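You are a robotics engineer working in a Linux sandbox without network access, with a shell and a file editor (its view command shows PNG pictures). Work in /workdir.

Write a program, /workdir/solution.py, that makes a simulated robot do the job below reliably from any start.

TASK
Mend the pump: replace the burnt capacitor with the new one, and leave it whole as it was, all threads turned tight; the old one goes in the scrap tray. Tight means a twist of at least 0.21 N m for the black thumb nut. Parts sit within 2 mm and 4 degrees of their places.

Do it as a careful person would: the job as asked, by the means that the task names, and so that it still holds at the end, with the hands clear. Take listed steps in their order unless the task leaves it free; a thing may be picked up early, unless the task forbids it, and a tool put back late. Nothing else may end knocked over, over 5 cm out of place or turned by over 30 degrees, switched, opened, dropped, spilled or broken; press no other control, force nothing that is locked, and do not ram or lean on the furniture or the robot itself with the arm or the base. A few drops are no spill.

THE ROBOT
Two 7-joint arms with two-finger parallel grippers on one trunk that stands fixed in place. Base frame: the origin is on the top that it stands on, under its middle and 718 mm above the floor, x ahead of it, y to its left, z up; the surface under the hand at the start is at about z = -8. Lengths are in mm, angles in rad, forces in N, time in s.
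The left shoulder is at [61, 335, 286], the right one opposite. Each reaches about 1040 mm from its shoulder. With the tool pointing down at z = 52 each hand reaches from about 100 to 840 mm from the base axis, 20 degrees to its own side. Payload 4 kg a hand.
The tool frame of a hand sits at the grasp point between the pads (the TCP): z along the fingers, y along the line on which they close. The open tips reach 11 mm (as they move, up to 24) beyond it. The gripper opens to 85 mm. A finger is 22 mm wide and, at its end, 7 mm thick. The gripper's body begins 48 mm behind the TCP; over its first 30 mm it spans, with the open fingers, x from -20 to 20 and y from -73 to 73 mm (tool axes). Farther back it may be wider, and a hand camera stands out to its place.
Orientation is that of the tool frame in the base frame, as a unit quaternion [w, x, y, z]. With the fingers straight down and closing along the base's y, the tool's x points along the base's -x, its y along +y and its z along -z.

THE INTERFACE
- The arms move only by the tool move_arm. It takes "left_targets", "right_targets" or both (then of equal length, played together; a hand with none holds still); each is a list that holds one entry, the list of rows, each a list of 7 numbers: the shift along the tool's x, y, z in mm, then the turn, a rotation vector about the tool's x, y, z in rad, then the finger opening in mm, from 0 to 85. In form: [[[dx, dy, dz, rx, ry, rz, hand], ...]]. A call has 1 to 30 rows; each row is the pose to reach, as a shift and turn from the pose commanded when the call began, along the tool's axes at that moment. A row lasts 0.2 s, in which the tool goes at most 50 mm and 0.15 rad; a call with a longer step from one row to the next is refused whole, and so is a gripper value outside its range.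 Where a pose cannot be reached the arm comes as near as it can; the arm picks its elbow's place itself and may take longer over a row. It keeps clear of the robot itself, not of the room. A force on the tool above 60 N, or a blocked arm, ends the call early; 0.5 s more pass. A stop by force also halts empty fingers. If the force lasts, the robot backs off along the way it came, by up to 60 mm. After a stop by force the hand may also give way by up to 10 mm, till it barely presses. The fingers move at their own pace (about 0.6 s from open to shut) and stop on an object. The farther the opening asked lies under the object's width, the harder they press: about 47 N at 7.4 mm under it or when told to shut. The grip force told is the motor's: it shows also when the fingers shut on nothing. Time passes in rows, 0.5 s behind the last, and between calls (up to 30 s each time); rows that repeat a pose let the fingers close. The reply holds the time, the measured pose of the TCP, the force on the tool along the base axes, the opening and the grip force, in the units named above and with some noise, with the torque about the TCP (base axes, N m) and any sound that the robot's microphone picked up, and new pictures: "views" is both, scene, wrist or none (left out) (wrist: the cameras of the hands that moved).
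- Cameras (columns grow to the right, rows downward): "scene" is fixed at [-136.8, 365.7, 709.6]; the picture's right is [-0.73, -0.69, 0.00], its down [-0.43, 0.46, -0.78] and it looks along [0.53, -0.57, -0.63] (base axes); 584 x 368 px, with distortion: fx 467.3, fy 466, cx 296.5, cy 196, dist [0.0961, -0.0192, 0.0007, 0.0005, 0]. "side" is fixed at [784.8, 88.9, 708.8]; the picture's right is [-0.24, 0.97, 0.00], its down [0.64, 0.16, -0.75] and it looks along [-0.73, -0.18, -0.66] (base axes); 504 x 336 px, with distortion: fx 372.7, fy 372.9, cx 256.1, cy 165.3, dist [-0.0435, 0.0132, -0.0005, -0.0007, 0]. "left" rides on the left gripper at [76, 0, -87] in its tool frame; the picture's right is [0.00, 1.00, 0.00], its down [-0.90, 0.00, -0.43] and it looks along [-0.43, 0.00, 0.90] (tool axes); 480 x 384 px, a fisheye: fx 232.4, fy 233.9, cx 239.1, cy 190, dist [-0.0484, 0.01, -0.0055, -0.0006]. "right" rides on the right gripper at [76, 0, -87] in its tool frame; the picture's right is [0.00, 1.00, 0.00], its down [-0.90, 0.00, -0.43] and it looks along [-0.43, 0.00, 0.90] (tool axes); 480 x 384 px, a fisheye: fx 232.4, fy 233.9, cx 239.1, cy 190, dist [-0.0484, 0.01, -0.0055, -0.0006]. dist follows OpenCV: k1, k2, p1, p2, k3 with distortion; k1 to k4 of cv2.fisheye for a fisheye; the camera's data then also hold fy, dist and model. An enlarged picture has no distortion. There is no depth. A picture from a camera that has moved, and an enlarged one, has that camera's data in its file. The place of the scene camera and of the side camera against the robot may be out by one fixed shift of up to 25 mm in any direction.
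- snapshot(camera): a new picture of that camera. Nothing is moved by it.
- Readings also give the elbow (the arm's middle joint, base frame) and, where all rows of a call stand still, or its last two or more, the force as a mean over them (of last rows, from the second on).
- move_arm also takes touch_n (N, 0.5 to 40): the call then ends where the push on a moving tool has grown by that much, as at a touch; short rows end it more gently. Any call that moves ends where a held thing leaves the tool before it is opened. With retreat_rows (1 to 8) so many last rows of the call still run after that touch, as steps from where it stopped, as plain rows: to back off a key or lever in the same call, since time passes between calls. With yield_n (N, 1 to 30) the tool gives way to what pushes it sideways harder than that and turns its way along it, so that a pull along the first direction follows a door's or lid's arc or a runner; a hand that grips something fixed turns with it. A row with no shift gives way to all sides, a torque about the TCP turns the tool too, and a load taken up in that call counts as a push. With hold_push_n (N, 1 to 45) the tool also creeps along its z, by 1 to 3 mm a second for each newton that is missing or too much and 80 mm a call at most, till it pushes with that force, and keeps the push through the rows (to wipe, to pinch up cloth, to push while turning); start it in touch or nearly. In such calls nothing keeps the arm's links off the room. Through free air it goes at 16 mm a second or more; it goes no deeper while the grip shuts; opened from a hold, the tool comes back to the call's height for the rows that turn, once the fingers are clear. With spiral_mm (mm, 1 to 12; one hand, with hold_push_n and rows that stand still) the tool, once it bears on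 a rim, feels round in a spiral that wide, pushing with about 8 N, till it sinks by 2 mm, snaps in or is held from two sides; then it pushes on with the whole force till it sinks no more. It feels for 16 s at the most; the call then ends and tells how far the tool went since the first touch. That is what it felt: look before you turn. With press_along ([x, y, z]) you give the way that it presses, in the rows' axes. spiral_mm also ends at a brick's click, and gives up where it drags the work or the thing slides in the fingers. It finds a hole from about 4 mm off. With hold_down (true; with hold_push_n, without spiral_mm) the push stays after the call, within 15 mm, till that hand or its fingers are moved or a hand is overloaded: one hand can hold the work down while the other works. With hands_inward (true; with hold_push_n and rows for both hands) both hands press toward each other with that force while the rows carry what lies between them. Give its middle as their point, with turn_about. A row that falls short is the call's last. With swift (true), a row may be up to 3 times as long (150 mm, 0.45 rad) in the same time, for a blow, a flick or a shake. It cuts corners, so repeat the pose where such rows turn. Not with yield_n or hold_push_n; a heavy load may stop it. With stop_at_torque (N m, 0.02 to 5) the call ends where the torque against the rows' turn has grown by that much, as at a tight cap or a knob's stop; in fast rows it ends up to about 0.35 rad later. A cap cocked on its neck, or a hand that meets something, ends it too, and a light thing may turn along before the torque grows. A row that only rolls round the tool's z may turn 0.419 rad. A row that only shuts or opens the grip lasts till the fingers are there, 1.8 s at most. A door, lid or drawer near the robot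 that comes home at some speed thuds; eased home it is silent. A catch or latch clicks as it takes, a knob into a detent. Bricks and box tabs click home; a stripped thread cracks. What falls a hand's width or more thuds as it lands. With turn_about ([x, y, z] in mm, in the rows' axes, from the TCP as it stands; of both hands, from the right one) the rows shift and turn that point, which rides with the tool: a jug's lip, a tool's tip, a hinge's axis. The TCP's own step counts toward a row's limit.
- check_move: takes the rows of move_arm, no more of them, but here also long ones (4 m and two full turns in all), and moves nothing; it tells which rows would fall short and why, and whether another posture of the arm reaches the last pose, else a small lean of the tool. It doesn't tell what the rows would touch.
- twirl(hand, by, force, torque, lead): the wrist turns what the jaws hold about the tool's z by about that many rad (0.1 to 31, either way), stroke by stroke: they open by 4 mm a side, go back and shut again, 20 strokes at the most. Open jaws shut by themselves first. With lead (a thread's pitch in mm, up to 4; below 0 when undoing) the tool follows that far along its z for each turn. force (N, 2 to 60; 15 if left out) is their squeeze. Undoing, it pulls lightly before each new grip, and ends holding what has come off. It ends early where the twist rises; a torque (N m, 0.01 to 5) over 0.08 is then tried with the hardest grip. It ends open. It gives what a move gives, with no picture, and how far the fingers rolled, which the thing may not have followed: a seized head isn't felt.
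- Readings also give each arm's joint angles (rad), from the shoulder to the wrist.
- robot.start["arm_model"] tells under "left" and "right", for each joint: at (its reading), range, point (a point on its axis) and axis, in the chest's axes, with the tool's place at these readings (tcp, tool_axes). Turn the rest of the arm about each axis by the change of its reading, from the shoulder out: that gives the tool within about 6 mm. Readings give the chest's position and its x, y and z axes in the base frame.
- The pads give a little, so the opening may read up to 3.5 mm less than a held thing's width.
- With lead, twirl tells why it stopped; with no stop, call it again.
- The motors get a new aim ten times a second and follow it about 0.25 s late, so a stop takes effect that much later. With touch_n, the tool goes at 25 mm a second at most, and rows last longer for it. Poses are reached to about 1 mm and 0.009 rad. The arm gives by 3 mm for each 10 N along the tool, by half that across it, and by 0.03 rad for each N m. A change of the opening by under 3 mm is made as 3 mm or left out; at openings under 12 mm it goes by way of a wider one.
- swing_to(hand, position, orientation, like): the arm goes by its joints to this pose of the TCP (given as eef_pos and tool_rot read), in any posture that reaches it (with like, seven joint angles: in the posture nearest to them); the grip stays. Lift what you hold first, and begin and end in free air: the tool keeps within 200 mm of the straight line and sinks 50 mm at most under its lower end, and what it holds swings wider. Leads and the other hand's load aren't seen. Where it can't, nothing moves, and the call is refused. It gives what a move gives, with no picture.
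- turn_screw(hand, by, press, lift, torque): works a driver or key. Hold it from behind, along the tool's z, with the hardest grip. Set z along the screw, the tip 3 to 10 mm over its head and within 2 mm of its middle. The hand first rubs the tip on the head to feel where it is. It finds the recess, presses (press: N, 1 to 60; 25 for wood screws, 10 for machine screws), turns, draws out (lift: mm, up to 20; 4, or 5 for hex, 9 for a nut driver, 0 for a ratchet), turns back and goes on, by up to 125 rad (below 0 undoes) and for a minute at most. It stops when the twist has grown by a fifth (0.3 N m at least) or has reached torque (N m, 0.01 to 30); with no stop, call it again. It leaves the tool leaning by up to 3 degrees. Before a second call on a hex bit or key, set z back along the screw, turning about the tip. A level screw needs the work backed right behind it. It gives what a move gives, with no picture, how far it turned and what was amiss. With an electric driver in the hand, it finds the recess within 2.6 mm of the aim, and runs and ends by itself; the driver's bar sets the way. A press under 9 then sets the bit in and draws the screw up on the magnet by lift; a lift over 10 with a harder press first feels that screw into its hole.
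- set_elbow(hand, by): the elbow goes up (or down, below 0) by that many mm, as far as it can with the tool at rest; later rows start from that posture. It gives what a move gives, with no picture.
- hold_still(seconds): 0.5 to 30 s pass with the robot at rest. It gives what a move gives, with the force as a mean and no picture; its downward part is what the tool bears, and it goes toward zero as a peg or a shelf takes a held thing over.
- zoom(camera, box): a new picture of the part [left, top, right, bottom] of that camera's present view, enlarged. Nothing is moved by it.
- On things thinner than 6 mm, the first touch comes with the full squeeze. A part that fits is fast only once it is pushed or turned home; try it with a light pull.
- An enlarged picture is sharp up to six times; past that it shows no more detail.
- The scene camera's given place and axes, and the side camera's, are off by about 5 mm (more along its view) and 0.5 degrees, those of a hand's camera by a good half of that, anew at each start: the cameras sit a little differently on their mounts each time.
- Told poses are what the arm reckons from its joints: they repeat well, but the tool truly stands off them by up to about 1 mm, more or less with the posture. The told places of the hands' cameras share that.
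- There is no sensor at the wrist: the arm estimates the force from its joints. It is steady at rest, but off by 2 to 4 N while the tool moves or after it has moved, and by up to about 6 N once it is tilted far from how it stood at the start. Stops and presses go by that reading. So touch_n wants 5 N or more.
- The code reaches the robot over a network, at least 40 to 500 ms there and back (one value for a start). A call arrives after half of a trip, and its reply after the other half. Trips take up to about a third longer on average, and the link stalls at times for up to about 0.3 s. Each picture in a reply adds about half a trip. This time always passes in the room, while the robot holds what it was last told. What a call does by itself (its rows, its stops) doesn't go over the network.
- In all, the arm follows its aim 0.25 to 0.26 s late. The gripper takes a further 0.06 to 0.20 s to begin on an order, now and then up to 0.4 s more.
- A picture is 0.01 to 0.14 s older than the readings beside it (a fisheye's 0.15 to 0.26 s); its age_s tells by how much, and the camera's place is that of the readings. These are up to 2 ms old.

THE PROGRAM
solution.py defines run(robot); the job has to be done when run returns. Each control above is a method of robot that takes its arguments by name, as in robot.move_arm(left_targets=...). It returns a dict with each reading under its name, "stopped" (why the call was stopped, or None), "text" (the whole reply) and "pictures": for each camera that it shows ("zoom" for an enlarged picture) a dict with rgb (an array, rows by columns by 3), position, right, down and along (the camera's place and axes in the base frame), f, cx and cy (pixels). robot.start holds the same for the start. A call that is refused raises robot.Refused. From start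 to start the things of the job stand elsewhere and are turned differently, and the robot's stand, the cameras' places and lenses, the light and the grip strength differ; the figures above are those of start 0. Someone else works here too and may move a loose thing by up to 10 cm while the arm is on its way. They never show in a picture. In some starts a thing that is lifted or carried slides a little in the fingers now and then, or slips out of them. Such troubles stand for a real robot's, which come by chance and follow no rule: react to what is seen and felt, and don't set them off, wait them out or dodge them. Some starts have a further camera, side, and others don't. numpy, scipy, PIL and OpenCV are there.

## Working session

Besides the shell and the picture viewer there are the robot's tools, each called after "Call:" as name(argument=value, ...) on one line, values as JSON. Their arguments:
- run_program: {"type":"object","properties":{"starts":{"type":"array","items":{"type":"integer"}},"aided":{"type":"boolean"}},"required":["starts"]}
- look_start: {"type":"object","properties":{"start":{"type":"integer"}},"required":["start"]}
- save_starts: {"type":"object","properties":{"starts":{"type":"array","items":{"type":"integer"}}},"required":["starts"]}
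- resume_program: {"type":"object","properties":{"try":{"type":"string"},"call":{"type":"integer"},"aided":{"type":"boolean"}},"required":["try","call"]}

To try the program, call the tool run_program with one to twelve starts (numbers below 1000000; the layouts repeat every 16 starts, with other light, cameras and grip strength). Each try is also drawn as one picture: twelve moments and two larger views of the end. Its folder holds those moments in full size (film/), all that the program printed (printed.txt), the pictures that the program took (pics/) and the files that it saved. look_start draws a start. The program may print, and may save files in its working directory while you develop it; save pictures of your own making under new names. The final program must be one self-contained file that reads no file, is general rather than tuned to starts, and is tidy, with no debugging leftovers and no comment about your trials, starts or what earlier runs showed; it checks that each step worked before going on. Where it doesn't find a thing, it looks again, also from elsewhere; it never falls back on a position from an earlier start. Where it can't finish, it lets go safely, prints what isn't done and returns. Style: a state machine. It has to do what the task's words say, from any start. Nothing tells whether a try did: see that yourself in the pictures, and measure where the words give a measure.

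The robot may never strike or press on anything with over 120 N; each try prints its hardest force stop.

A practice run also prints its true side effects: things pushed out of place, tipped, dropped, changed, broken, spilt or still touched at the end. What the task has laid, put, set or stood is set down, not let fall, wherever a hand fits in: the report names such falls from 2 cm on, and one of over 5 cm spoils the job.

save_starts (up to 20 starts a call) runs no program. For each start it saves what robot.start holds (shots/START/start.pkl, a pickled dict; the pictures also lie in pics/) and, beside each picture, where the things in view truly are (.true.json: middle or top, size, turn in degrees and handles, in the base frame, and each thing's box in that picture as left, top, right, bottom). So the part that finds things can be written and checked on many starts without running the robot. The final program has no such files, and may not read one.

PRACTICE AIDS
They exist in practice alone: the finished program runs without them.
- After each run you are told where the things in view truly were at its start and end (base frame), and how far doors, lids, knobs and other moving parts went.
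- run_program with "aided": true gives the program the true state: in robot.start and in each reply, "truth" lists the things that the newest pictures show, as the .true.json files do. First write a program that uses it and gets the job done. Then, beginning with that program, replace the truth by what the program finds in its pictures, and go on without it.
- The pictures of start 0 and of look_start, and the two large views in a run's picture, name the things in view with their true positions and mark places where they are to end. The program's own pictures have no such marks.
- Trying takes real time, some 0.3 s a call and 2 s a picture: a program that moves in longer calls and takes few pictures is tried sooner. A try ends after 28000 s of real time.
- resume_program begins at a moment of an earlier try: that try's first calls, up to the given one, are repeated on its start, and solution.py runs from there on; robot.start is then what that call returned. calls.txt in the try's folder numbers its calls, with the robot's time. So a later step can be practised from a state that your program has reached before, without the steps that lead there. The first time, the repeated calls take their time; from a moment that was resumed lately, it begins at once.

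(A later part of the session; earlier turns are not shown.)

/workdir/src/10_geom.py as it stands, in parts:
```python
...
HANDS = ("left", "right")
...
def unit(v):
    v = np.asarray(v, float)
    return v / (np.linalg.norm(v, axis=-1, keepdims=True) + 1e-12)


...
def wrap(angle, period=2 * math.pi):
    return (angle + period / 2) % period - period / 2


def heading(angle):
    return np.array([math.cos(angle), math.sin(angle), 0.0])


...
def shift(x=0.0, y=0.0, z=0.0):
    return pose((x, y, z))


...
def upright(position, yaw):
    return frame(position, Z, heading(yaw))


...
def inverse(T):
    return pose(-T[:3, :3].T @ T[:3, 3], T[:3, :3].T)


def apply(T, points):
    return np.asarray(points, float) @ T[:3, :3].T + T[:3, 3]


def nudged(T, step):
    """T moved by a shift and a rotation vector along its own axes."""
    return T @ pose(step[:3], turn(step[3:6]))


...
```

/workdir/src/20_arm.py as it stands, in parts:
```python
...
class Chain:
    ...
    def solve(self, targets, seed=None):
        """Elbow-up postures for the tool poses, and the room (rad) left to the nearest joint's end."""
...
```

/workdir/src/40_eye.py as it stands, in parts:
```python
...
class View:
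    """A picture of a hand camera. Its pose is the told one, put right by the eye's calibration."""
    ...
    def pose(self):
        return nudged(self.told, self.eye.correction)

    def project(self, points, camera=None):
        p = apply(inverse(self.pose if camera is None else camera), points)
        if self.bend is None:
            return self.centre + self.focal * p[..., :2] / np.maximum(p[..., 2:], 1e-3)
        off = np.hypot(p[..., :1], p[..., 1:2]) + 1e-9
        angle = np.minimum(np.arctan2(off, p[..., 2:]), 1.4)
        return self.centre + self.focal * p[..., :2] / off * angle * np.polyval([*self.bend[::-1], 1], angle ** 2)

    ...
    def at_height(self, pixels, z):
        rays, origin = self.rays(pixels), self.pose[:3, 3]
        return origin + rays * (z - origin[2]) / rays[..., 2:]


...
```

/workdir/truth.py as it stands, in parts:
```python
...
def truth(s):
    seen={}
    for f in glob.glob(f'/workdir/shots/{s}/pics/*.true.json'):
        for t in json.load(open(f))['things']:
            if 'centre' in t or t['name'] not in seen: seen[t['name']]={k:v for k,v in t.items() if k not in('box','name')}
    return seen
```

View /workdir/view/b0.png

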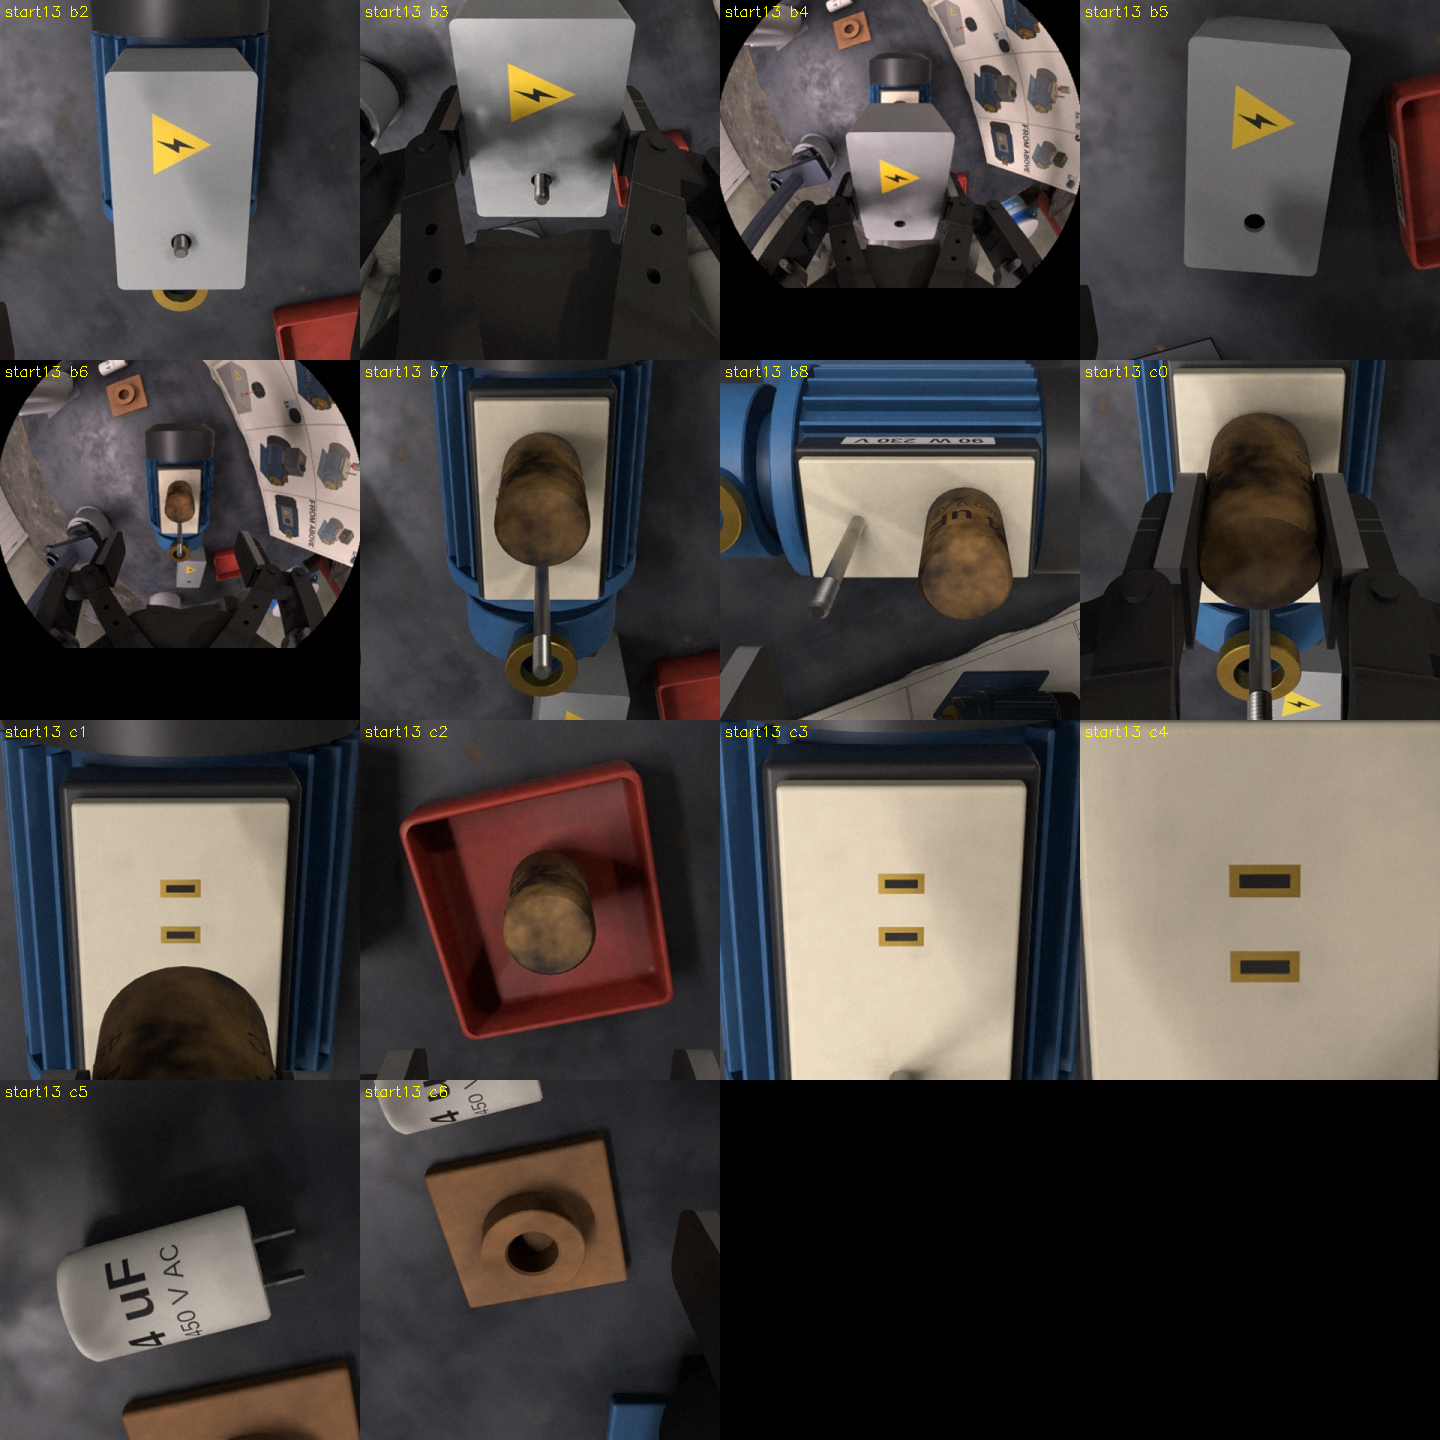

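```bash
mkdir -p /workdir/t && cd /workdir && cat > off.py <<'E'
# offline helpers: load the sources and saved views
import glob, pickle, types, sys, os
def load_src():
    g = {}
    for f in sorted(glob.glob('/workdir/src/*.py')):
        exec(compile(open(f).read(), f, 'exec'), g)
    return g
globals().update({k: v for k, v in load_src().items() if not k.startswith('__')})
np.set_printoptions(precision=2, suppress=True, linewidth=220)
class FakeEye:
    def __init__(self): self.correction = np.zeros(6)
def load(path, eye=None):
    path = path.rsplit('.', 1)[0] if path.endswith(('.png', '.pkl')) else path
    d = pickle.load(open(path + '.pkl', 'rb'))
    v = View.__new__(View); v.__dict__.update(d)
    v.rgb = cv2.imread(path + '.png')[:, :, ::-1].copy()
    if eye is None:
        eye = FakeEye(); eye.correction = d.get('correction', np.zeros(6)).copy()
    v.eye = eye; v.path = path
    return v
def draw(v, pts, colour=(0, 255, 0), im=None, r=1):
    if im is None: im = v.rgb[:, :, ::-1].copy()
    for p in np.reshape(v.project(pts), (-1, 2)):
        if np.abs(p).max() < 5000: cv2.circle(im, (int(round(p[0] * 16)), int(round(p[1] * 16))), r * 16, colour, -1, cv2.LINE_AA, 4)
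    return im
def sheet(name, ims, cols=4, size=360, labels=None):
    out = []
    for i, im in enumerate(ims):
        k = size / max(im.shape[:2]); im = cv2.resize(im, None, fx=k, fy=k, interpolation=cv2.INTER_AREA if k < 1 else cv2.INTER_CUBIC)
        if im.ndim == 2: im = cv2.cvtColor(im, cv2.COLOR_GRAY2BGR)
        if labels: cv2.putText(im, str(labels[i]), (4, 14), 0, 0.45, (0, 255, 255), 1)
        out.append(im)
    H = max(i.shape[0] for i in out); W = max(i.shape[1] for i in out)
    out = [cv2.copyMakeBorder(i, 0, H - i.shape[0], 0, W - i.shape[1], 0) for i in out]
    while len(out) % cols: out.append(np.zeros_like(out[0]))
    cv2.imwrite(f'/workdir/view/{name}.png', np.vstack([np.hstack(out[i:i + cols]) for i in range(0, len(out), cols)]))
E
cat > src/50_see.py <<'E'


# ---------------------------------------------------------------- reading pictures

def sample(image, pixels):
    """The picture's values at the pixels, NaN outside it."""
    pixels = np.asarray(pixels, float)
    return ndimage.map_coordinates(image, [pixels[..., 1], pixels[..., 0]], order=1, cval=np.nan)


def shades(view, blur=1.0):
    return np.moveaxis(cv2.GaussianBlur(view.rgb.astype(np.float32), (0, 0), blur), -1, 0)


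def yellowness(view, blur=1.0):
    r, g, b = shades(view, blur)
    return (np.minimum(r, g) - b) / (np.maximum(r, g) + 20)


def outlines(mask, least):
    found = cv2.findContours(mask.astype(np.uint8), cv2.RETR_EXTERNAL, cv2.CHAIN_APPROX_NONE)[0]
    return [c for c in found if cv2.contourArea(c) >= least]


def steps(image, starts, normals, reach):
    """Along each normal, the offset and size of the steepest fall of the picture within reach (pixels)."""
    offsets = np.arange(-reach - 1.0, reach + 1.1, 0.5)
    profile = sample(image, starts[:, None] + offsets[:, None] * normals[:, None])
    fall = np.nan_to_num(profile[:, :-2] - profile[:, 2:])
    best = fall[:, 1:-1].argmax(1) + 1
    before, peak, after = (fall[np.arange(len(fall)), best + k] for k in (-1, 0, 1))
    fine = np.clip(0.5 * (after - before) / np.maximum(2 * peak - before - after, 1e-6), -1, 1)
    return offsets[best + 1] + 0.5 * fine, peak


def warning_signs(view):
    """The corners (pixels) of each yellow warning triangle, beginning at the tip that its bolt points at."""
    yellow, (red, _, blue) = yellowness(view), shades(view)
    signs = []
    for outline in outlines(yellow > 0.33, 300):
        area, corners = cv2.minEnclosingTriangle(outline.astype(np.float32))
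        corners = corners.reshape(3, 2).astype(float)
        if cv2.contourArea(outline) < 0.8 * area:
            continue
        if np.linalg.det(corners[1:] - corners[0]) < 0:
            corners = corners[::-1]
        inner = np.zeros(red.shape, np.uint8)
        cv2.fillPoly(inner, [np.int32(0.8 * corners + 0.2 * corners.mean(0))], 1)
        bolt = np.argwhere((inner > 0) & (red < 0.6 * np.median(red[inner > 0])))[:, ::-1]
        if len(bolt) < 0.01 * area:
            continue
        even = (bolt - bolt.mean(0)) @ np.linalg.pinv(corners - corners.mean(0))
        corners = np.roll(corners, -even.var(0).argmax(), 0)
        for reach in (5, 2):
            sides = []
            for a, b in zip(corners, np.roll(corners, -1, 0)):
                along = a + np.linspace(0.12, 0.88, 30)[:, None] * (b - a)
                normal = np.tile(unit(b - a)[::-1] * [1, -1], (30, 1))
                edge = along + steps(-blue / np.maximum(red, 1), along, normal, reach)[0][:, None] * normal
                dx, dy, x, y = cv2.fitLine(edge.astype(np.float32), cv2.DIST_HUBER, 0.4, 0.01, 0.001).ravel()
                sides.append([dy, -dx, y * dx - x * dy])
            corners = np.cross(np.roll(sides, 1, 0), sides)
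            corners = corners[:, :2] / corners[:, 2:]
        signs.append(corners)
    return signs
E
cat > t/cal1.py <<'E'
import sys; sys.path.insert(0,'/workdir')
from off import *
for st in (0,3,4,6,8,11):
  for h in HANDS:
    eye=FakeEye()
    vs=[load(f,eye) for f in sorted(glob.glob(f'runs/008_start{st}/c?{h}.pkl'))]
    if not vs: continue
    t=vs[0].truth; cov=t['grey terminal cover']; s=t['blue water pump']['size'][0]/223
    obs=[]
    for v in vs:
        sg=warning_signs(v)
        if not sg: print('none',v.path); continue
        obs.append((v,max(sg,key=lambda c:abs(np.linalg.det(c[1:]-c[0])))))
    P0=obs[0][0].at_height(obs[0][1],cov['foot_top_z'][1])
    def res(x):
        eye.correction=x[9:]*[1,1,1,.01,.01,.01]
        P=x[:9].reshape(3,3)
        return np.r_[np.concatenate([(v.project(P)-c).ravel() for v,c in obs]), x[9:]/[3,3,3,.5,.5,.5]]
    r=least_squares(res,np.r_[P0.ravel(),np.zeros(6)])
    P=r.x[:9].reshape(3,3); e=res(r.x)[:-6].reshape(-1,3,2)
    C=upright(cov['centre'],math.radians(cov['yaw']))
    L=apply(inverse(C),P)
    print(st,h,len(obs),'rms',e.std().round(2),'corr',r.x[9:],'c',P.mean(0),'top',cov['foot_top_z'][1],'s',round(s,3),'sides',np.linalg.norm(P-np.roll(P,1,0),axis=1)/s, 'dz',P[:,2]-P[:,2].mean())
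    print('    local',(L[:,:2]/s).ravel(), 'per view', e.mean(1).ravel())
E
python t/cal1.py
```

```text
0 left 8 rms 0.55 corr [ 0.39  1.1  -3.12  0.2   0.26 -0.52] c [275.27 -11.61 166.43] top 166.0 s 0.946 sides [26.18 26.08 25.12] dz [ 0.02 -0.04  0.03]
    local [-19.91  11.8   -7.2  -10.97 -32.31 -11.26] per view [ 0.83 -0.36 -0.66  0.41 -0.61 -0.52 -0.78  0.52 -0.03 -0.13  0.96 -0.39  0.49  0.   -0.22  0.53]
0 right 8 rms 0.47 corr [ 0.63 -0.16  4.17 -0.64  0.01  0.46] c [275.23 -11.23 165.6 ] top 166.0 s 0.946 sides [26.67 26.64 25.59] dz [ 0.    0.02 -0.02]
    local [-20.21  12.17  -7.41 -11.19 -33.01 -11.23] per view [-0.19 -0.28  0.51  0.45 -0.08  0.83  0.09  0.06 -0.05  0.34  0.07 -0.09  0.13 -1.27 -0.47 -0.05]
3 left 8 rms 0.36 corr [ 3.49  0.11  1.25 -0.11 -0.45 -0.25] c [129.34  29.88 177.24] top 177.0 s 0.996 sides [26.22 26.16 25.15] dz [-0.   -0.06  0.07]
    local [-19.7   11.79  -7.13 -11.15 -32.28 -11.21] per view [-0.03 -0.59  0.01 -0.23  0.39 -0.36 -0.46  0.66 -0.4  -0.02  0.39  0.22  0.22  0.05 -0.03  0.32]
3 right 8 rms 0.42 corr [-1.68  1.04 -2.79  0.33  0.2  -0.21] c [129.66  29.83 177.25] top 177.0 s 0.996 sides [26.23 26.17 25.17] dz [-0.   -0.04  0.04]
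    local [-19.78  12.12  -7.12 -10.78 -32.28 -10.94] per view [ 0.75 -0.16 -0.45 -1.03  0.03  0.53  0.01  0.41 -0.04 -0.12  0.24 -0.11 -0.27  0.06 -0.23  0.44]
4 left 7 rms 0.37 corr [ 2.97 -1.87  4.84  0.24  0.04  0.36] c [196.6  336.91 189.76] top 191.0 s 1.09 sides [26.68 26.6  25.6 ] dz [-0.   -0.05  0.05]
    local [-19.91  11.4   -7.19 -11.96 -32.79 -11.96] per view [-0.43 -0.52  0.44 -0.52  0.28  0.42 -0.2   0.37 -0.05  0.14 -0.15 -0.33  0.17  0.33]
6 left 8 rms 0.73 corr [ 2.03 -3.51  1.38 -0.39  0.11 -0.23] c [153.32  63.48 180.98] top 181.0 s 1.027 sides [26.09 26.   25.02] dz [-0.01 -0.06  0.07]
    local [-19.58  11.31  -7.09 -11.49 -32.11 -11.57] per view [ 1.19 -0.7   0.21  0.2   0.78  0.87 -1.63 -1.03  0.15 -0.15 -0.53  0.17 -0.41  0.8   0.26 -0.  ]
none runs/008_start6/c5right
6 right 7 rms 0.33 corr [-3.15  1.95  0.6  -0.35  0.41 -0.12] c [153.36  63.5  181.9 ] top 181.0 s 1.027 sides [26.01 25.96 24.94] dz [-0.02  0.02 -0.  ]
    local [-19.67  11.31  -7.13 -11.41 -32.07 -11.55] per view [ 0.19 -0.04 -0.06  0.27 -0.18 -0.7  -0.45  0.19  0.2  -0.02  0.22  0.58  0.04 -0.19]
8 left 8 rms 0.91 corr [-0.35  0.26  4.52 -0.23  0.8  -0.24] c [132.64 -16.42 187.5 ] top 187.0 s 1.027 sides [25.94 25.9  24.93] dz [ 0.08 -0.03 -0.05]
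    local [-18.69  11.59  -6.32 -11.16 -31.24 -11.1 ] per view [ 0.96  0.94  0.87  1.08 -0.26  0.23  0.68 -2.35  0.03  0.28 -0.35  0.01 -0.54 -0.6  -1.31  0.3 ]
8 right 8 rms 0.67 corr [ 3.55  4.02  4.51 -0.23 -0.72  0.35] c [132.24 -17.16 186.87] top 187.0 s 1.027 sides [26.45 26.41 25.37] dz [-0.03 -0.04  0.07]
    local [-19.29  12.25  -6.91 -11.08 -32.28 -10.79] per view [ 0.5   0.36  0.01 -0.03 -0.29 -0.77  0.33  0.49 -0.1   0.15 -1.32  0.54 -0.04  0.49  0.93 -1.36]
11 left 8 rms 0.31 corr [-0.58 -0.71  4.5  -0.01  0.22  0.35] c [ 161.83 -149.41  179.99] top 180.0 s 0.991 sides [26.33 26.25 25.26] dz [ 0.04 -0.04 -0.01]
    local [-19.06  11.61  -6.32 -11.35 -31.58 -11.56] per view [-0.11  0.06 -0.15  0.03 -0.24 -0.8  -0.05  0.2   0.08  0.    0.12  0.54  0.4   0.1  -0.07 -0.15]
11 right 8 rms 0.46 corr [-0.06  2.66 -1.16 -0.35 -0.06  0.34] c [ 161.53 -149.43  180.46] top 180.0 s 0.991 sides [26.57 26.54 25.52] dz [ 0.03 -0.02 -0.  ]
    local [-19.28  11.67  -6.5  -11.59 -32.02 -11.65] per view [-0.81 -0.31 -0.17  0.45 -0.54  0.53  0.78 -0.77  0.08  0.03  0.12  0.35  0.32  0.08  0.15 -0.31]
```

```bash
cd /workdir && cat > t/cal2.py <<'E'
import sys; sys.path.insert(0,'/workdir')
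from off import *
sel=[int(c) for c in sys.argv[1]]
for st in (0,3,4,6,8,11):
  for h in HANDS:
    eye=FakeEye()
    vs=[load(f,eye) for f in sorted(glob.glob(f'runs/008_start{st}/c?{h}.pkl')) if int(os.path.basename(f)[1]) in sel]
    if not vs: continue
    t=vs[0].truth; cov=t['grey terminal cover']; s=t['blue water pump']['size'][0]/223
    obs=[]
    for v in vs:
        sg=warning_signs(v); v.f0=v.focal.copy()
        if not sg: continue
        obs.append((v,max(sg,key=lambda c:abs(np.linalg.det(c[1:]-c[0])))))
    P0=obs[0][0].at_height(obs[0][1],cov['foot_top_z'][1])
    tri=np.array([[0,15.33,0],[12.6,-7.67,0],[-12.6,-7.67,0]])
    def res(x):
        eye.correction=x[5:11]*[1,1,1,.01,.01,.01]
        for v in vs: v.focal=v.f0*(1+x[11]/100)
        P=apply(upright(x[:3],x[3]),tri*x[4])
        return np.r_[np.concatenate([(v.project(P)-c).ravel() for v,c in obs]), x[5:]/[3,3,3,.5,.5,.5,1]]
    r=least_squares(res,np.r_[P0.mean(0),math.radians(cov['yaw']),1,np.zeros(7)])
    e=res(r.x)[:-7].reshape(-1,3,2); x=r.x
    print(st,h,len(obs),'rms',e.std().round(2),'corr',x[5:],'c',x[:3],'top',cov['foot_top_z'][1],'yaw',np.degrees(x[3]).round(2),cov['yaw'],'size/s',round(x[4]/s,4))
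E
python t/cal2.py 01234567; python t/cal2.py 12356
```

```text
0 left 8 rms 0.56 corr [ 0.44  0.91 -2.26  0.11  0.23 -0.51 -0.55] c [275.27 -11.59 166.35] top 166.0 yaw -75.49 -76.0 size/s 0.998
0 right 8 rms 0.46 corr [ 0.63  0.06  2.78 -0.49  0.01  0.48  0.88] c [275.25 -11.23 165.56] top 166.0 yaw -75.96 -76.0 size/s 1.0159
3 left 8 rms 0.37 corr [ 3.47  0.22  0.71 -0.05 -0.44 -0.25  0.36] c [129.34  29.87 177.28] top 177.0 yaw -103.95 -104.0 size/s 0.9981
3 right 8 rms 0.42 corr [-1.64  0.91 -2.07  0.26  0.18 -0.22 -0.48] c [129.66  29.84 177.24] top 177.0 yaw -103.73 -104.0 size/s 0.9995
4 left 7 rms 0.37 corr [ 2.94 -1.64  3.87  0.36  0.05  0.34  0.65] c [196.61 336.93 189.82] top 191.0 yaw 71.9 72.0 size/s 1.0148
6 left 8 rms 0.73 corr [ 2.06 -3.55  1.69 -0.41  0.09 -0.23 -0.18] c [153.33  63.48 180.97] top 181.0 yaw -104.94 -105.0 size/s 0.9936
6 right 7 rms 0.33 corr [-3.15  1.98  0.46 -0.34  0.41 -0.12  0.1 ] c [153.37  63.49 181.91] top 181.0 yaw -104.76 -105.0 size/s 0.9902
8 left 8 rms 0.91 corr [-0.31  0.42  3.68 -0.14  0.77 -0.25  0.58] c [132.64 -16.4  187.51] top 187.0 yaw 86.81 87.0 size/s 0.9877
8 right 8 rms 0.67 corr [ 3.58  4.18  3.99 -0.16 -0.74  0.36  0.37] c [132.23 -17.14 186.95] top 187.0 yaw 86.29 87.0 size/s 1.0067
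11 left 8 rms 0.32 corr [-0.6  -0.6   3.88  0.05  0.23  0.35  0.39] c [ 161.83 -149.4   179.98] top 180.0 yaw -12.63 -13.0 size/s 1.0025
11 right 8 rms 0.46 corr [-0.07  2.62 -0.98 -0.38 -0.05  0.34 -0.11] c [ 161.53 -149.43  180.46] top 180.0 yaw -12.91 -13.0 size/s 1.0126
0 left 5 rms 0.54 corr [ 0.07  1.24 -2.1   0.14  0.39 -0.42 -0.38] c [275.43 -11.64 166.89] top 166.0 yaw -75.48 -76.0 size/s 0.9921
0 right 5 rms 0.28 corr [ 0.83 -0.85 -0.52 -0.01 -0.02  0.69 -0.15] c [274.94 -10.25 162.21] top 166.0 yaw -76.1 -76.0 size/s 1.0649
3 left 5 rms 0.3 corr [ 2.5   0.41  0.95 -0.    0.15 -0.15  0.18] c [129.36  29.93 177.43] top 177.0 yaw -103.91 -104.0 size/s 0.9972
3 right 5 rms 0.33 corr [-1.46  0.67 -1.92  0.    0.01 -0.23 -0.36] c [129.55  29.67 177.7 ] top 177.0 yaw -103.75 -104.0 size/s 0.9954
4 left 4 rms 0.27 corr [ 2.86 -2.92  0.74  0.33  0.17  0.04  0.25] c [196.51 336.05 187.39] top 191.0 yaw 72.11 72.0 size/s 1.0534
6 left 5 rms 0.61 corr [ 1.97 -2.52  2.91 -0.33  0.   -0.35  0.38] c [153.52  63.06 182.5 ] top 181.0 yaw -104.82 -105.0 size/s 0.972
6 right 4 rms 0.34 corr [-2.42  1.85  0.85 -0.35 -0.07 -0.3   0.19] c [153.35  63.46 181.58] top 181.0 yaw -104.72 -105.0 size/s 0.9875
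8 left 5 rms 0.8 corr [ 0.98  0.96  2.46  0.4  -0.04  0.11  0.66] c [132.66 -16.72 187.01] top 187.0 yaw 86.51 87.0 size/s 0.9956
8 right 5 rms 0.52 corr [ 2.87  3.96  4.25 -0.29 -0.37  0.15  0.68] c [132.32 -17.09 186.79] top 187.0 yaw 86.51 87.0 size/s 1.0041
11 left 5 rms 0.37 corr [-0.35 -0.74  3.57 -0.04  0.09  0.35  0.65] c [ 161.84 -149.39  180.  ] top 180.0 yaw -12.63 -13.0 size/s 1.0033
11 right 5 rms 0.37 corr [-0.03  2.9  -0.68 -0.26 -0.01  0.39 -0.06] c [ 161.73 -149.44  180.47] top 180.0 yaw -12.95 -13.0 size/s 1.01
```

```bash
cd /workdir && cat >> src/50_see.py <<'E'


def ring(radius, z=0.0, n=40):
    return np.array([radius * heading(a) + z * Z for a in np.arange(n) * 2 * math.pi / n])


def oblong(x0, x1, y0, y1, z=0.0):
    return np.array([(x0, y0, z), (x1, y0, z), (x1, y1, z), (x0, y1, z)], float)


def silhouette(view, T, points, count=90):
    """Points of a convex body that lie evenly along its outline in the picture, and the outward normals there."""
    pixels = view.project(apply(T, points))
    hull = cv2.convexHull(pixels.astype(np.float32), returnPoints=False).ravel()
    ahead = np.roll(hull, -1)
    edges = pixels[ahead] - pixels[hull]
    lengths = np.linalg.norm(edges, axis=1) + 1e-9
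    ends = np.cumsum(lengths)
    marks = (np.arange(count) + 0.5) / count * ends[-1]
    k = np.searchsorted(ends, marks)
    rest = ((ends[k] - marks) / lengths[k])[:, None]
    return points[hull[k]] * rest + points[ahead[k]] * (1 - rest), unit(edges[k])[:, ::-1] * [1, -1]


def fit_outlines(parts, T, spread, reaches=(14, 7, 3, 2), contrast=0.05):
    """Moves the pose T until the outlines of its convex parts lie on edges of the pictures.

    A part is (view, picture that is brighter within the outline, points). spread says how far T may be off
    along and about its own axes. Gives the pose and the share of the outlines that was found."""
    spread, step = np.array(spread, float), np.zeros(6)
    for reach in reaches:
        marks, now = [], nudged(T, step * spread)
        for view, image, points in parts:
            points, normals = silhouette(view, now, points)
            pixels = view.project(apply(now, points))
            offsets, falls = steps(image, pixels, normals, reach)
            marks.append((view, view.pose, points, normals, (pixels * normals).sum(1) + offsets,
                          np.clip(falls / contrast, 0, 1)))

        def misses(x):
            moved = nudged(T, x * spread)
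            return np.concatenate([(view.project(apply(moved, points), camera) * normals).sum(1) - edge
                                   for view, camera, points, normals, edge, _ in marks])

        weights = np.concatenate([mark[-1] for mark in marks])
        for _ in range(5):
            miss = misses(step)
            J = np.column_stack([(misses(step + d) - miss) / 1e-4 for d in np.eye(6) * 1e-4])
            w = 0.1 * weights / (1 + (miss / (0.3 * reach)) ** 2)
            step = step - np.linalg.solve(J.T @ (J * w[:, None]) + np.eye(6), J.T @ (w * miss) + step)
    return nudged(T, step * spread), float(np.mean((np.abs(misses(step)) < 1.5) * weights))


def lightness(view, blur=1.0):
    return np.log(shades(view, blur).mean(0) + 8)


def whiteness(view, blur=1.0):
    return np.log(shades(view, blur).min(0) + 40)
E
cat > t/cal3.py <<'E'
import sys; sys.path.insert(0,'/workdir')
from off import *
ims=[]
for st in (0,3,4,6,8,11):
  for h in HANDS:
    eye=FakeEye()
    vs=[load(f,eye) for f in sorted(glob.glob(f'runs/008_start{st}/c?{h}.pkl'))]
    if not vs: continue
    t=vs[0].truth; cov=t['grey terminal cover']; s=t['blue water pump']['size'][0]/223
    obs=[]
    for v in vs:
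        sg=warning_signs(v)
        if not sg: continue
        obs.append((v,max(sg,key=lambda c:abs(np.linalg.det(c[1:]-c[0])))))
    P0=obs[0][0].at_height(obs[0][1],cov['foot_top_z'][1])
    tri=np.array([[0,15.33,0],[12.6,-7.67,0],[-12.6,-7.67,0]])
    def res(x):
        eye.correction=x[5:11]*[1,1,1,.01,.01,.01]
        P=apply(upright(x[:3],x[3]),tri*x[4])
        return np.r_[np.concatenate([(v.project(P)-c).ravel() for v,c in obs]), x[5:]/[3,3,3,.5,.5,.5]]
    x=least_squares(res,np.r_[P0.mean(0),math.radians(cov['yaw']),1,np.zeros(6)]).x; res(x)
    S=upright(x[:3],x[3]); k=x[4]
    N0=S@shift(43.1*k,3.7*k,17.5*k)
    N,q=fit_outlines([(v,-lightness(v),ring(3*k)) for v in vs],N0,[2,2,2,1e-4,1e-4,1e-4],reaches=(7,4,2))
    # cover edges, one at a time
    ed=[]
    C0=S@shift(43.1*k,3.7*k,0)
    for a,b,n in (((-71,-22),(-71,22),(-1,0)),((24,-22),(24,22),(1,0)),((-65,28),(18,28),(0,1)),((-65,-28),(18,-28),(0,-1))):
        offs=[]
        for v in vs:
            p=np.c_[np.linspace(a,b,20),np.zeros(20)]*k; n3=np.r_[n,0]*k
            px=v.project(apply(C0,p)); d=v.project(apply(C0,p+n3))-px; tg=unit(px[-1]-px[0]); nr=np.array([tg[1],-tg[0]]); nr*=np.sign(nr@d[0])
            o,f=steps(lightness(v),px,np.tile(nr,(20,1)),8)
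            offs+=list((o/(d@nr))[f>0.05])
        ed.append(np.median(offs))
    print(st,h,'k/s',round(k/s,3),'nut',apply(inverse(S),N[:3,3])/k,round(q,2),'abs',N[:3,3],t['black thumb nut']['centre'],t['black thumb nut']['foot_top_z'],'edges',np.array(ed))
    if h=='left': ims+= [draw(v,apply(N,ring(3*k,n=16))) for v in vs[:2]]
sheet('o',ims)
E
python t/cal3.py
```

```text
0 left k/s 0.997 nut [43.22  3.6  18.34] 0.93 abs [288.78 -50.22 183.71] [288.0, -51.0, 176.0] [168.0, 184.0] edges [-0.21 -0.06  0.09  0.35]
0 right k/s 1.016 nut [43.15  3.6  18.53] 1.0 abs [288.67 -50.64 183.42] [288.0, -51.0, 176.0] [168.0, 184.0] edges [-0.22 -0.24  0.1   0.33]
3 left k/s 0.999 nut [43.22  3.54 16.89] 0.98 abs [122.4  -12.68 194.04] [123.0, -13.0, 185.0] [177.0, 194.0] edges [-0.37 -0.2  -0.07  0.29]
3 right k/s 0.999 nut [43.24  3.59 16.75] 0.98 abs [122.93 -12.79 193.92] [123.0, -13.0, 185.0] [177.0, 194.0] edges [-0.15 -0.15 -0.2   0.36]
4 left k/s 1.016 nut [43.32  3.61 16.28] 0.95 abs [207.71 383.72 207.81] [207.0, 384.0, 200.0] [191.0, 209.0] edges [-0.27 -0.11 -0.01  0.44]
6 left k/s 0.993 nut [43.22  3.57 16.51] 0.85 abs [145.49  19.94 197.83] [146.0, 20.0, 190.0] [181.0, 198.0] edges [-0.32 -0.12 -0.08  0.27]
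6 right k/s 0.99 nut [43.16  3.58 16.81] 1.0 abs [145.71  20.12 199.  ] [146.0, 20.0, 190.0] [181.0, 198.0] edges [-0.13 -0.28 -0.07  0.36]
8 left k/s 0.988 nut [43.52  3.46 16.61] 0.83 abs [131.59  27.88 204.37] [132.0, 28.0, 196.0] [187.0, 205.0] edges [-0.16  0.07  0.1   0.28]
8 right k/s 1.007 nut [43.33  3.55 17.04] 0.76 abs [131.47  27.82 204.54] [132.0, 28.0, 196.0] [187.0, 205.0] edges [-0.02  0.07  0.12  0.34]
11 left k/s 1.003 nut [43.39  3.53 16.52] 0.99 abs [ 204.67 -155.4   196.42] [204.0, -156.0, 188.0] [180.0, 197.0] edges [-0.19  0.04 -0.07  0.45]
11 right k/s 1.012 nut [43.28  3.55 16.39] 0.98 abs [ 204.66 -155.66  196.9 ] [204.0, -156.0, 188.0] [180.0, 197.0] edges [-0.3  -0.08  0.05  0.25]
```

```bash
cd /workdir && cat > t/pumpshape.py <<'E'
import sys; sys.path.insert(0,'/workdir')
from off import *
def cyl(u0,u1,r,z): return np.array([[u,r*math.cos(a),z+r*math.sin(a)] for u in (u0,u1) for a in np.linspace(0,2*math.pi,60)])
def box(x0,x1,y0,y1,z0,z1):
    c=np.array([[x,y,z] for x in(x0,x1) for y in (y0,y1) for z in (z0,z1)],float)
    return np.vstack([np.linspace(a,b,15) for i,a in enumerate(c) for b in c[i+1:] if (a!=b).sum()==1])
ims=[]
for f in ['008_start4/s2left','008_start4/s1left','008_start0/s1right','008_start8/s2left','008_start8/s2right','008_start3/s1left','008_start3/s2right','008_start11/s2left']:
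    v=load('runs/'+f); t=v.truth; p=t['blue water pump']; s=p['size'][0]/223
    P=upright([*t['black thumb nut']['centre'][:2],p['foot_top_z'][0]],math.radians(p['yaw']))
    c=v.project(apply(P,[-10,0,70])); k=5; h=85
    im=cv2.warpAffine(v.rgb[:,:,::-1],np.array([[k,0,k*(h-c[0])],[0,k,k*(h-c[1])]]),(2*h*k,2*h*k),flags=cv2.INTER_CUBIC)
    im=(255*(im/255.)**0.6).astype(np.uint8)
    v.centre=(v.centre-c+h)*k; v.focal=v.focal*k
    draw(v,apply(P,cyl(-122,-80,48,60)*s),(0,255,0),im); draw(v,apply(P,box(-80,30,-54,54,0,5)*s),(0,0,255),im)
    draw(v,apply(P,cyl(35,75,45,60)*s),(255,0,255),im); draw(v,apply(P,(ring(16,124)+[58,0,0])*s),(255,255,0),im)
    draw(v,apply(P,box(-71,24,-28,28,120,183)*s),(255,255,255),im); draw(v,apply(P,cyl(75,101,16,60)*s),(255,255,0),im)
    for a,b,r in (((0,0,0),(0,0,85),48),((0,0,90),(-270,0,1100),22)):
        for w in np.linspace(0,1,2 if r>30 else 15): draw(v,np.array(a)*(1-w)+np.array(b)*w+ring(r),(0,200,255),im)
    draw(v,box(-103,73,-34,34,76,108),(0,200,255),im)
    ims.append(im)
sheet('o',ims,4,480)
E
python t/pumpshape.py
```

```text
(no output)
```

View /workdir/view/o.png

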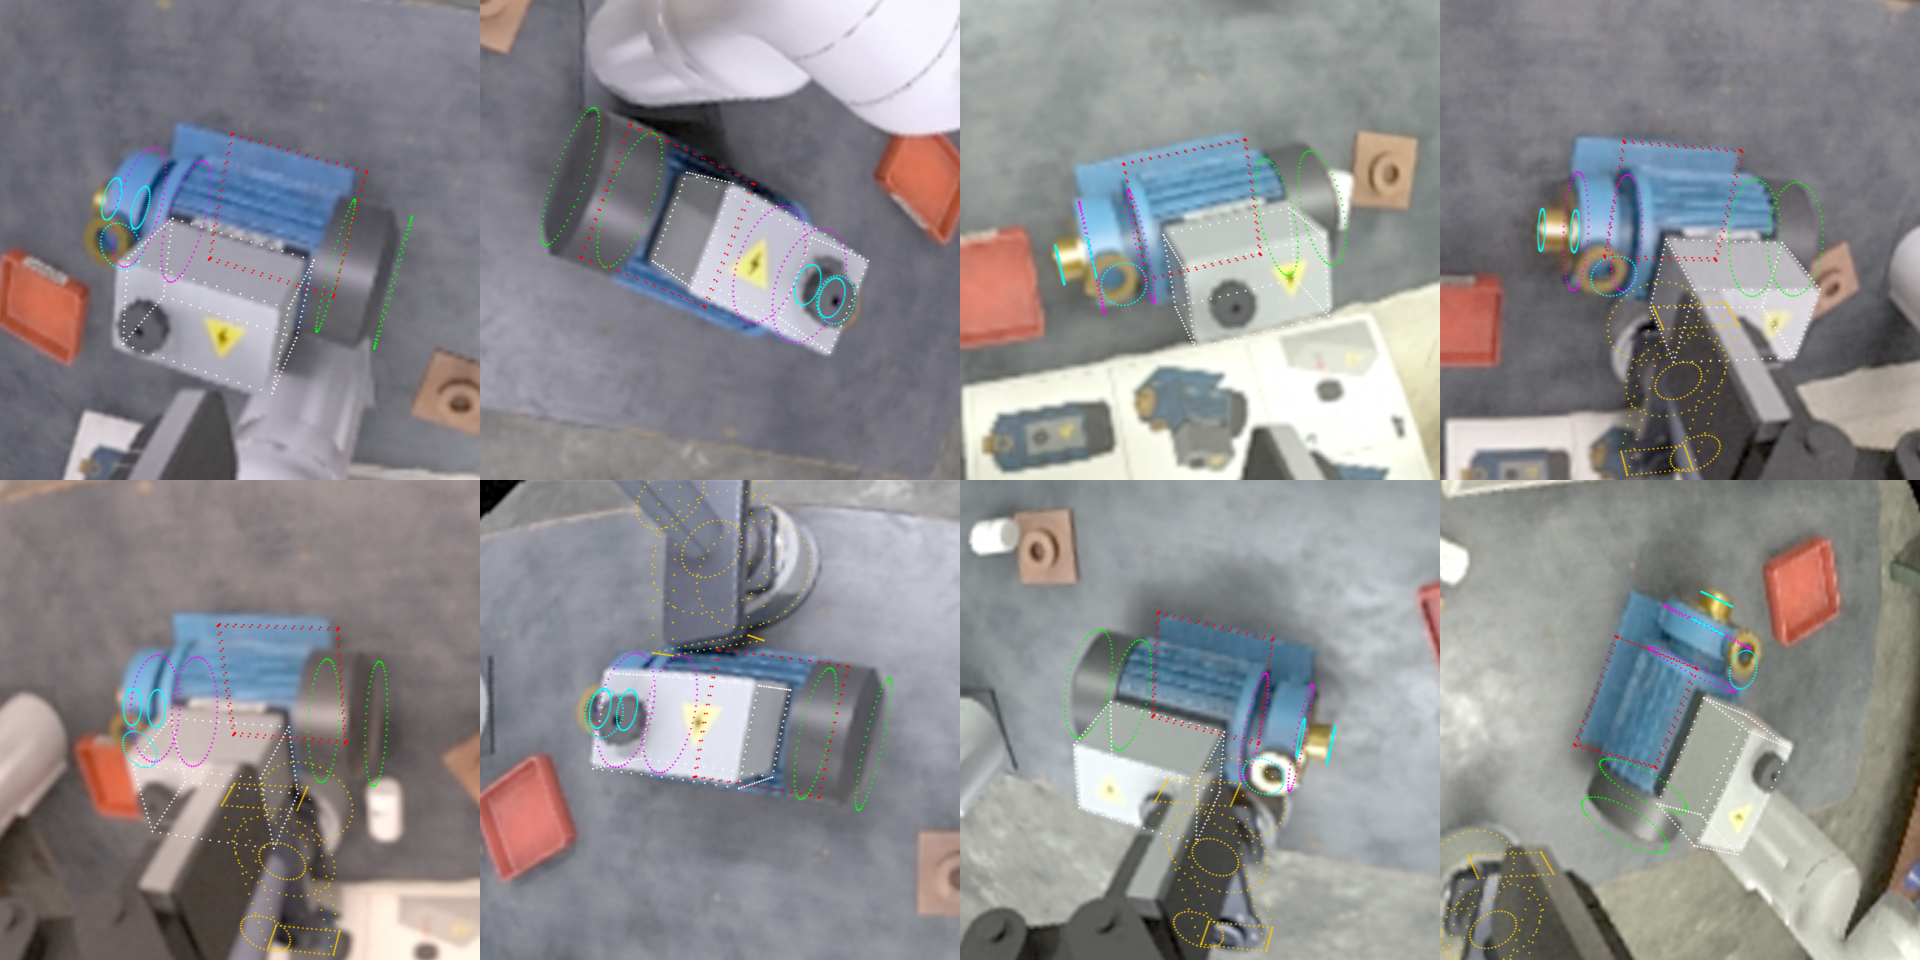

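```bash
cd /workdir && grep -h -i "twirl\|stroke" runs/004_start13/printed.txt | cut -c1-600 | tail -12; grep -h -i "touch" runs/007_start13/printed.txt | cut -c1-500 | tail -3; sed -n 1,40p runs/008_start8/printed.txt | cut -c1-250 | grep -v "^view\|^plan" | head -24
```

```text
-- 12 twirl {'hand': 'left', 'by': -3.0, 'force': 25, 'lead': -1.0, 'torque': 0.6} 
strokes: 2
-- 14 twirl {'hand': 'left', 'by': -20.0, 'force': 20, 'lead': -1.0} 
strokes: 6
-- 16 twirl {'hand': 'left', 'by': -20.0, 'force': 20, 'lead': -1.0} 
strokes: 5
-- 18 twirl {'hand': 'left', 'by': -20.0, 'force': 20, 'lead': -1.0} 
strokes: 5
Mon Jan  4 03:56:34 2027
  #1 move_arm right n=5  t=1.6 p=[214.3, -170.0, 420.1] q=[0.4, -0.22, -0.28, 1.68, -0.06, 1.68, 2.47] F=[1.3, 0.8, -1.9] M=[-0.11, 0.25, 0.04] w=85.2/0.1 
  #3 move_arm left n=3  t=3.1 p=[214.5, 169.9, 419.7] q=[0.59, -0.22, -0.15, 1.68, -0.03, 1.68, 2.4] F=[3.5, 1.7, -0.8] M=[-0.38, 0.49, -0.25] w=85.2/0.1 
  #5 move_arm left n=25  t=8.8 p=[299.6, 200.0, 420.2] q=[0.12, -0.09, -0.32, 1.58, -0.03, 1.65, -0.44] F=[3.5, 1.6, 0.9] M=[-0.45, 0.53, -0.01] w=85.2/0.0 
  #7 move_arm right n=25  t=14.5 p=[300.1, -200.3, 419.5] q=[-0.07, -0.1, -0.48, 1.58, -0.05, 1.65, -0.42] F=[-3.0, 1.3, -1.4] M=[-0.4, -0.27, 0.0] w=85.2/0.0 
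  #9 move_arm right n=8  t=17.0 p=[299.5, -520.3, 449.3] q=[-0.51, -0.01, 0.16, 1.42, 0.0, 1.74, 0.77] F=[1.0, 1.9, -0.3] M=[-0.46, 0.27, 0.03] w=85.2/0.1 
  #10 move_arm left n=8  t=19.7 p=[130.2, 4.1, 246.8] q=[1.07, 0.15, -0.33, 1.91, 0.06, 1.09, -2.47] F=[2.5, 1.6, 0.5] M=[-0.35, 0.36, -0.14] w=85.2/0.2 
  #12 move_arm left n=12  t=22.8 p=[130.6, 3.6, 246.5] q=[0.9, 0.17, -0.54, 1.91, 0.1, 1.09, -0.92] F=[1.6, 1.5, -0.5] M=[-0.35, 0.01, 0.0] w=85.2/0.1 
  #14 move_arm left n=13  t=26.1 p=[131.0, 3.5, 246.8] q=[0.68, 0.21, -0.79, 1.9, 0.17, 1.1, 0.62] F=[3.1, 0.5, -1.6] M=[-0.34, 0.51, 0.12] w=85.2/0.0 
  #16 move_arm left n=13  t=29.4 p=[131.2, 3.8, 247.3] q=[0.42, 0.32, -1.18, 1.9, 0.33, 1.14, 2.03] F=[1.5, 1.1, -0.9] M=[-0.15, 0.18, 0.03] w=85.2/0.2 
  #18 move_arm left n=7  t=31.6 p=[131.0, 4.1, 346.7] q=[0.47, 0.13, -0.99, 1.65, 0.11, 1.42, 1.47] F=[4.4, 1.4, -0.5] M=[-0.48, 0.59, -0.15] w=85.2/0.0 
  #20 move_arm left n=5  t=33.3 p=[131.1, 3.9, 262.2] q=[0.51, -0.16, -0.89, 2.18, 0.07, 0.7, 1.09] F=[2.6, 1.5, -1.3] M=[-0.39, 0.27, -0.3] w=85.2/0.1 
  #22 move_arm left n=8  t=35.6 p=[131.1, 3.6, 261.6] q=[0.64, 0.45, -0.74, 1.65, 0.02, 1.44, 0.76] F=[2.6, 2.4, 2.6] M=[-0.61, 0.17, 0.18] w=85.2/0.1 
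  #24 move_arm left n=7  t=37.9 p=[130.8, 3.7, 262.3] q=[1.03, 0.46, -0.48, 1.56, 0.14, 1.58, -0.19] F=[1.3, 2.9, 0.9] M=[-0.48, 0.08, -0.09] w=85.2/0.1 
  #26 move_arm left n=17  t=42.8 p=[300.6, 520.0, 449.4] q=[-0.36, -0.02, 0.3, 1.42, 0.0, 1.74, 0.77] F=[0.1, 2.2, -0.2] M=[-0.33, -0.06, -0.01] w=85.2/0.2 
  #27 move_arm right n=16  t=47.5 p=[131.6, 4.6, 246.8] q=[1.45, 0.15, 0.11, 1.9, -0.02, 1.09, -2.38] F=[1.9, -1.2, -1.3] M=[0.12, 0.25, 0.13] w=85.2/0.0 
  #29 move_arm right n=14  t=51.8 p=[130.8, 3.7, 247.0] q=[1.27, 0.15, -0.1, 1.9, 0.02, 1.09, -0.82] F=[-0.3, 0.7, -0.8] M=[-0.09, 0.11, 0.05] w=85.2/0.0 
  #31 move_arm right n=12  t=55.0 p=[130.8, 3.6, 247.0] q=[1.13, 0.16, -0.26, 1.9, 0.05, 1.09, 0.74] F=[1.2, 2.9, -0.4] M=[-0.54, 0.19, -0.14] w=85.2/0.0 
  #33 move_arm right n=12  t=58.1 p=[130.3, 4.0, 246.7] q=[0.98, 0.18, -0.45, 1.89, 0.09, 1.09, 2.31] F=[1.7, -0.7, -0.6] M=[-0.08, 0.35, -0.06] w=85.2/0.1 
  #35 move_arm right n=6  t=60.1 p=[131.0, 4.1, 346.5] q=[1.02, 0.09, -0.38, 1.65, 0.03, 1.41, 1.56] F=[0.5, 2.7, -0.8] M=[-0.54, 0.08, -0.07] w=85.2/0.0 
  #37 move_arm right n=5  t=61.9 p=[131.1, 4.2, 261.1] q=[1.08, 0.43, -0.26, 1.56, -0.03, 1.54, 1.22] F=[0.7, 0.2, 0.5] M=[0.02, 0.13, 0.07] w=85.2/0.0 
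```

```bash
cd /workdir && cat truth.py; python - <<'E'
import sys; sys.path.insert(0,'/workdir')
from off import *
from truth import truth
for s in range(16):
    t=truth(s); p=t['blue water pump']; k=p['size'][0]/223
    P=upright([*t['black thumb nut']['centre'][:2],p['foot_top_z'][0]],math.radians(p['yaw']))
    f=lambda n: (np.round(apply(inverse(P),t[n]['centre'])).astype(int).tolist(), round(math.degrees(wrap(math.radians(t[n]['yaw']-p['yaw'])))), t[n]['tilt']) if n in t else None
    print(s,round(k,2),'cap',t['new capacitor']['centre'][:2] if 'new capacitor' in t else None,f('new capacitor'),'blk',f('spares block'),'tray',f('scrap tray'),'leaf',f('water pump leaflet'))
E
```

```text
import json,glob
def truth(s):
    seen={}
    for f in glob.glob(f'/workdir/shots/{s}/pics/*.true.json'):
        for t in json.load(open(f))['things']:
            if 'centre' in t or t['name'] not in seen: seen[t['name']]={k:v for k,v in t.items() if k not in('box','name')}
    return seen
0 0.95 cap [275.0, 95.0] ([-145, 23, 14], -15, 90) blk ([-205, 5, 10], -14, 0) tray ([168, 27, 13], -5, 0) leaf ([16, 220, 126], -3, 0)
1 0.94 cap [220.0, 168.0] ([-137, 10, 14], 15, 90) blk ([-218, 5, 10], 30, 0) tray ([188, 3, 12], 32, 0) leaf ([-18, 240, 126], 3, 0)
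2 0.96 cap [265.0, 233.0] ([-258, -9, 14], -157, 90) blk ([-197, 39, 10], 9, 0) tray ([245, -118, 14], -14, 0) leaf ([78, 170, 128], -17, 0)
3 1.0 cap [282.0, 221.0] ([-266, 98, 17], -122, 78) blk ([-207, 93, 10], 12, 0) tray ([206, 113, 13], 31, 0) leaf ([-10, 353, 123], 2, 0)Traceback (most recent call last):
  File "<stdin>", line 8, in <module>
  File "<stdin>", line 7, in <lambda>
KeyError: 'centre'
```

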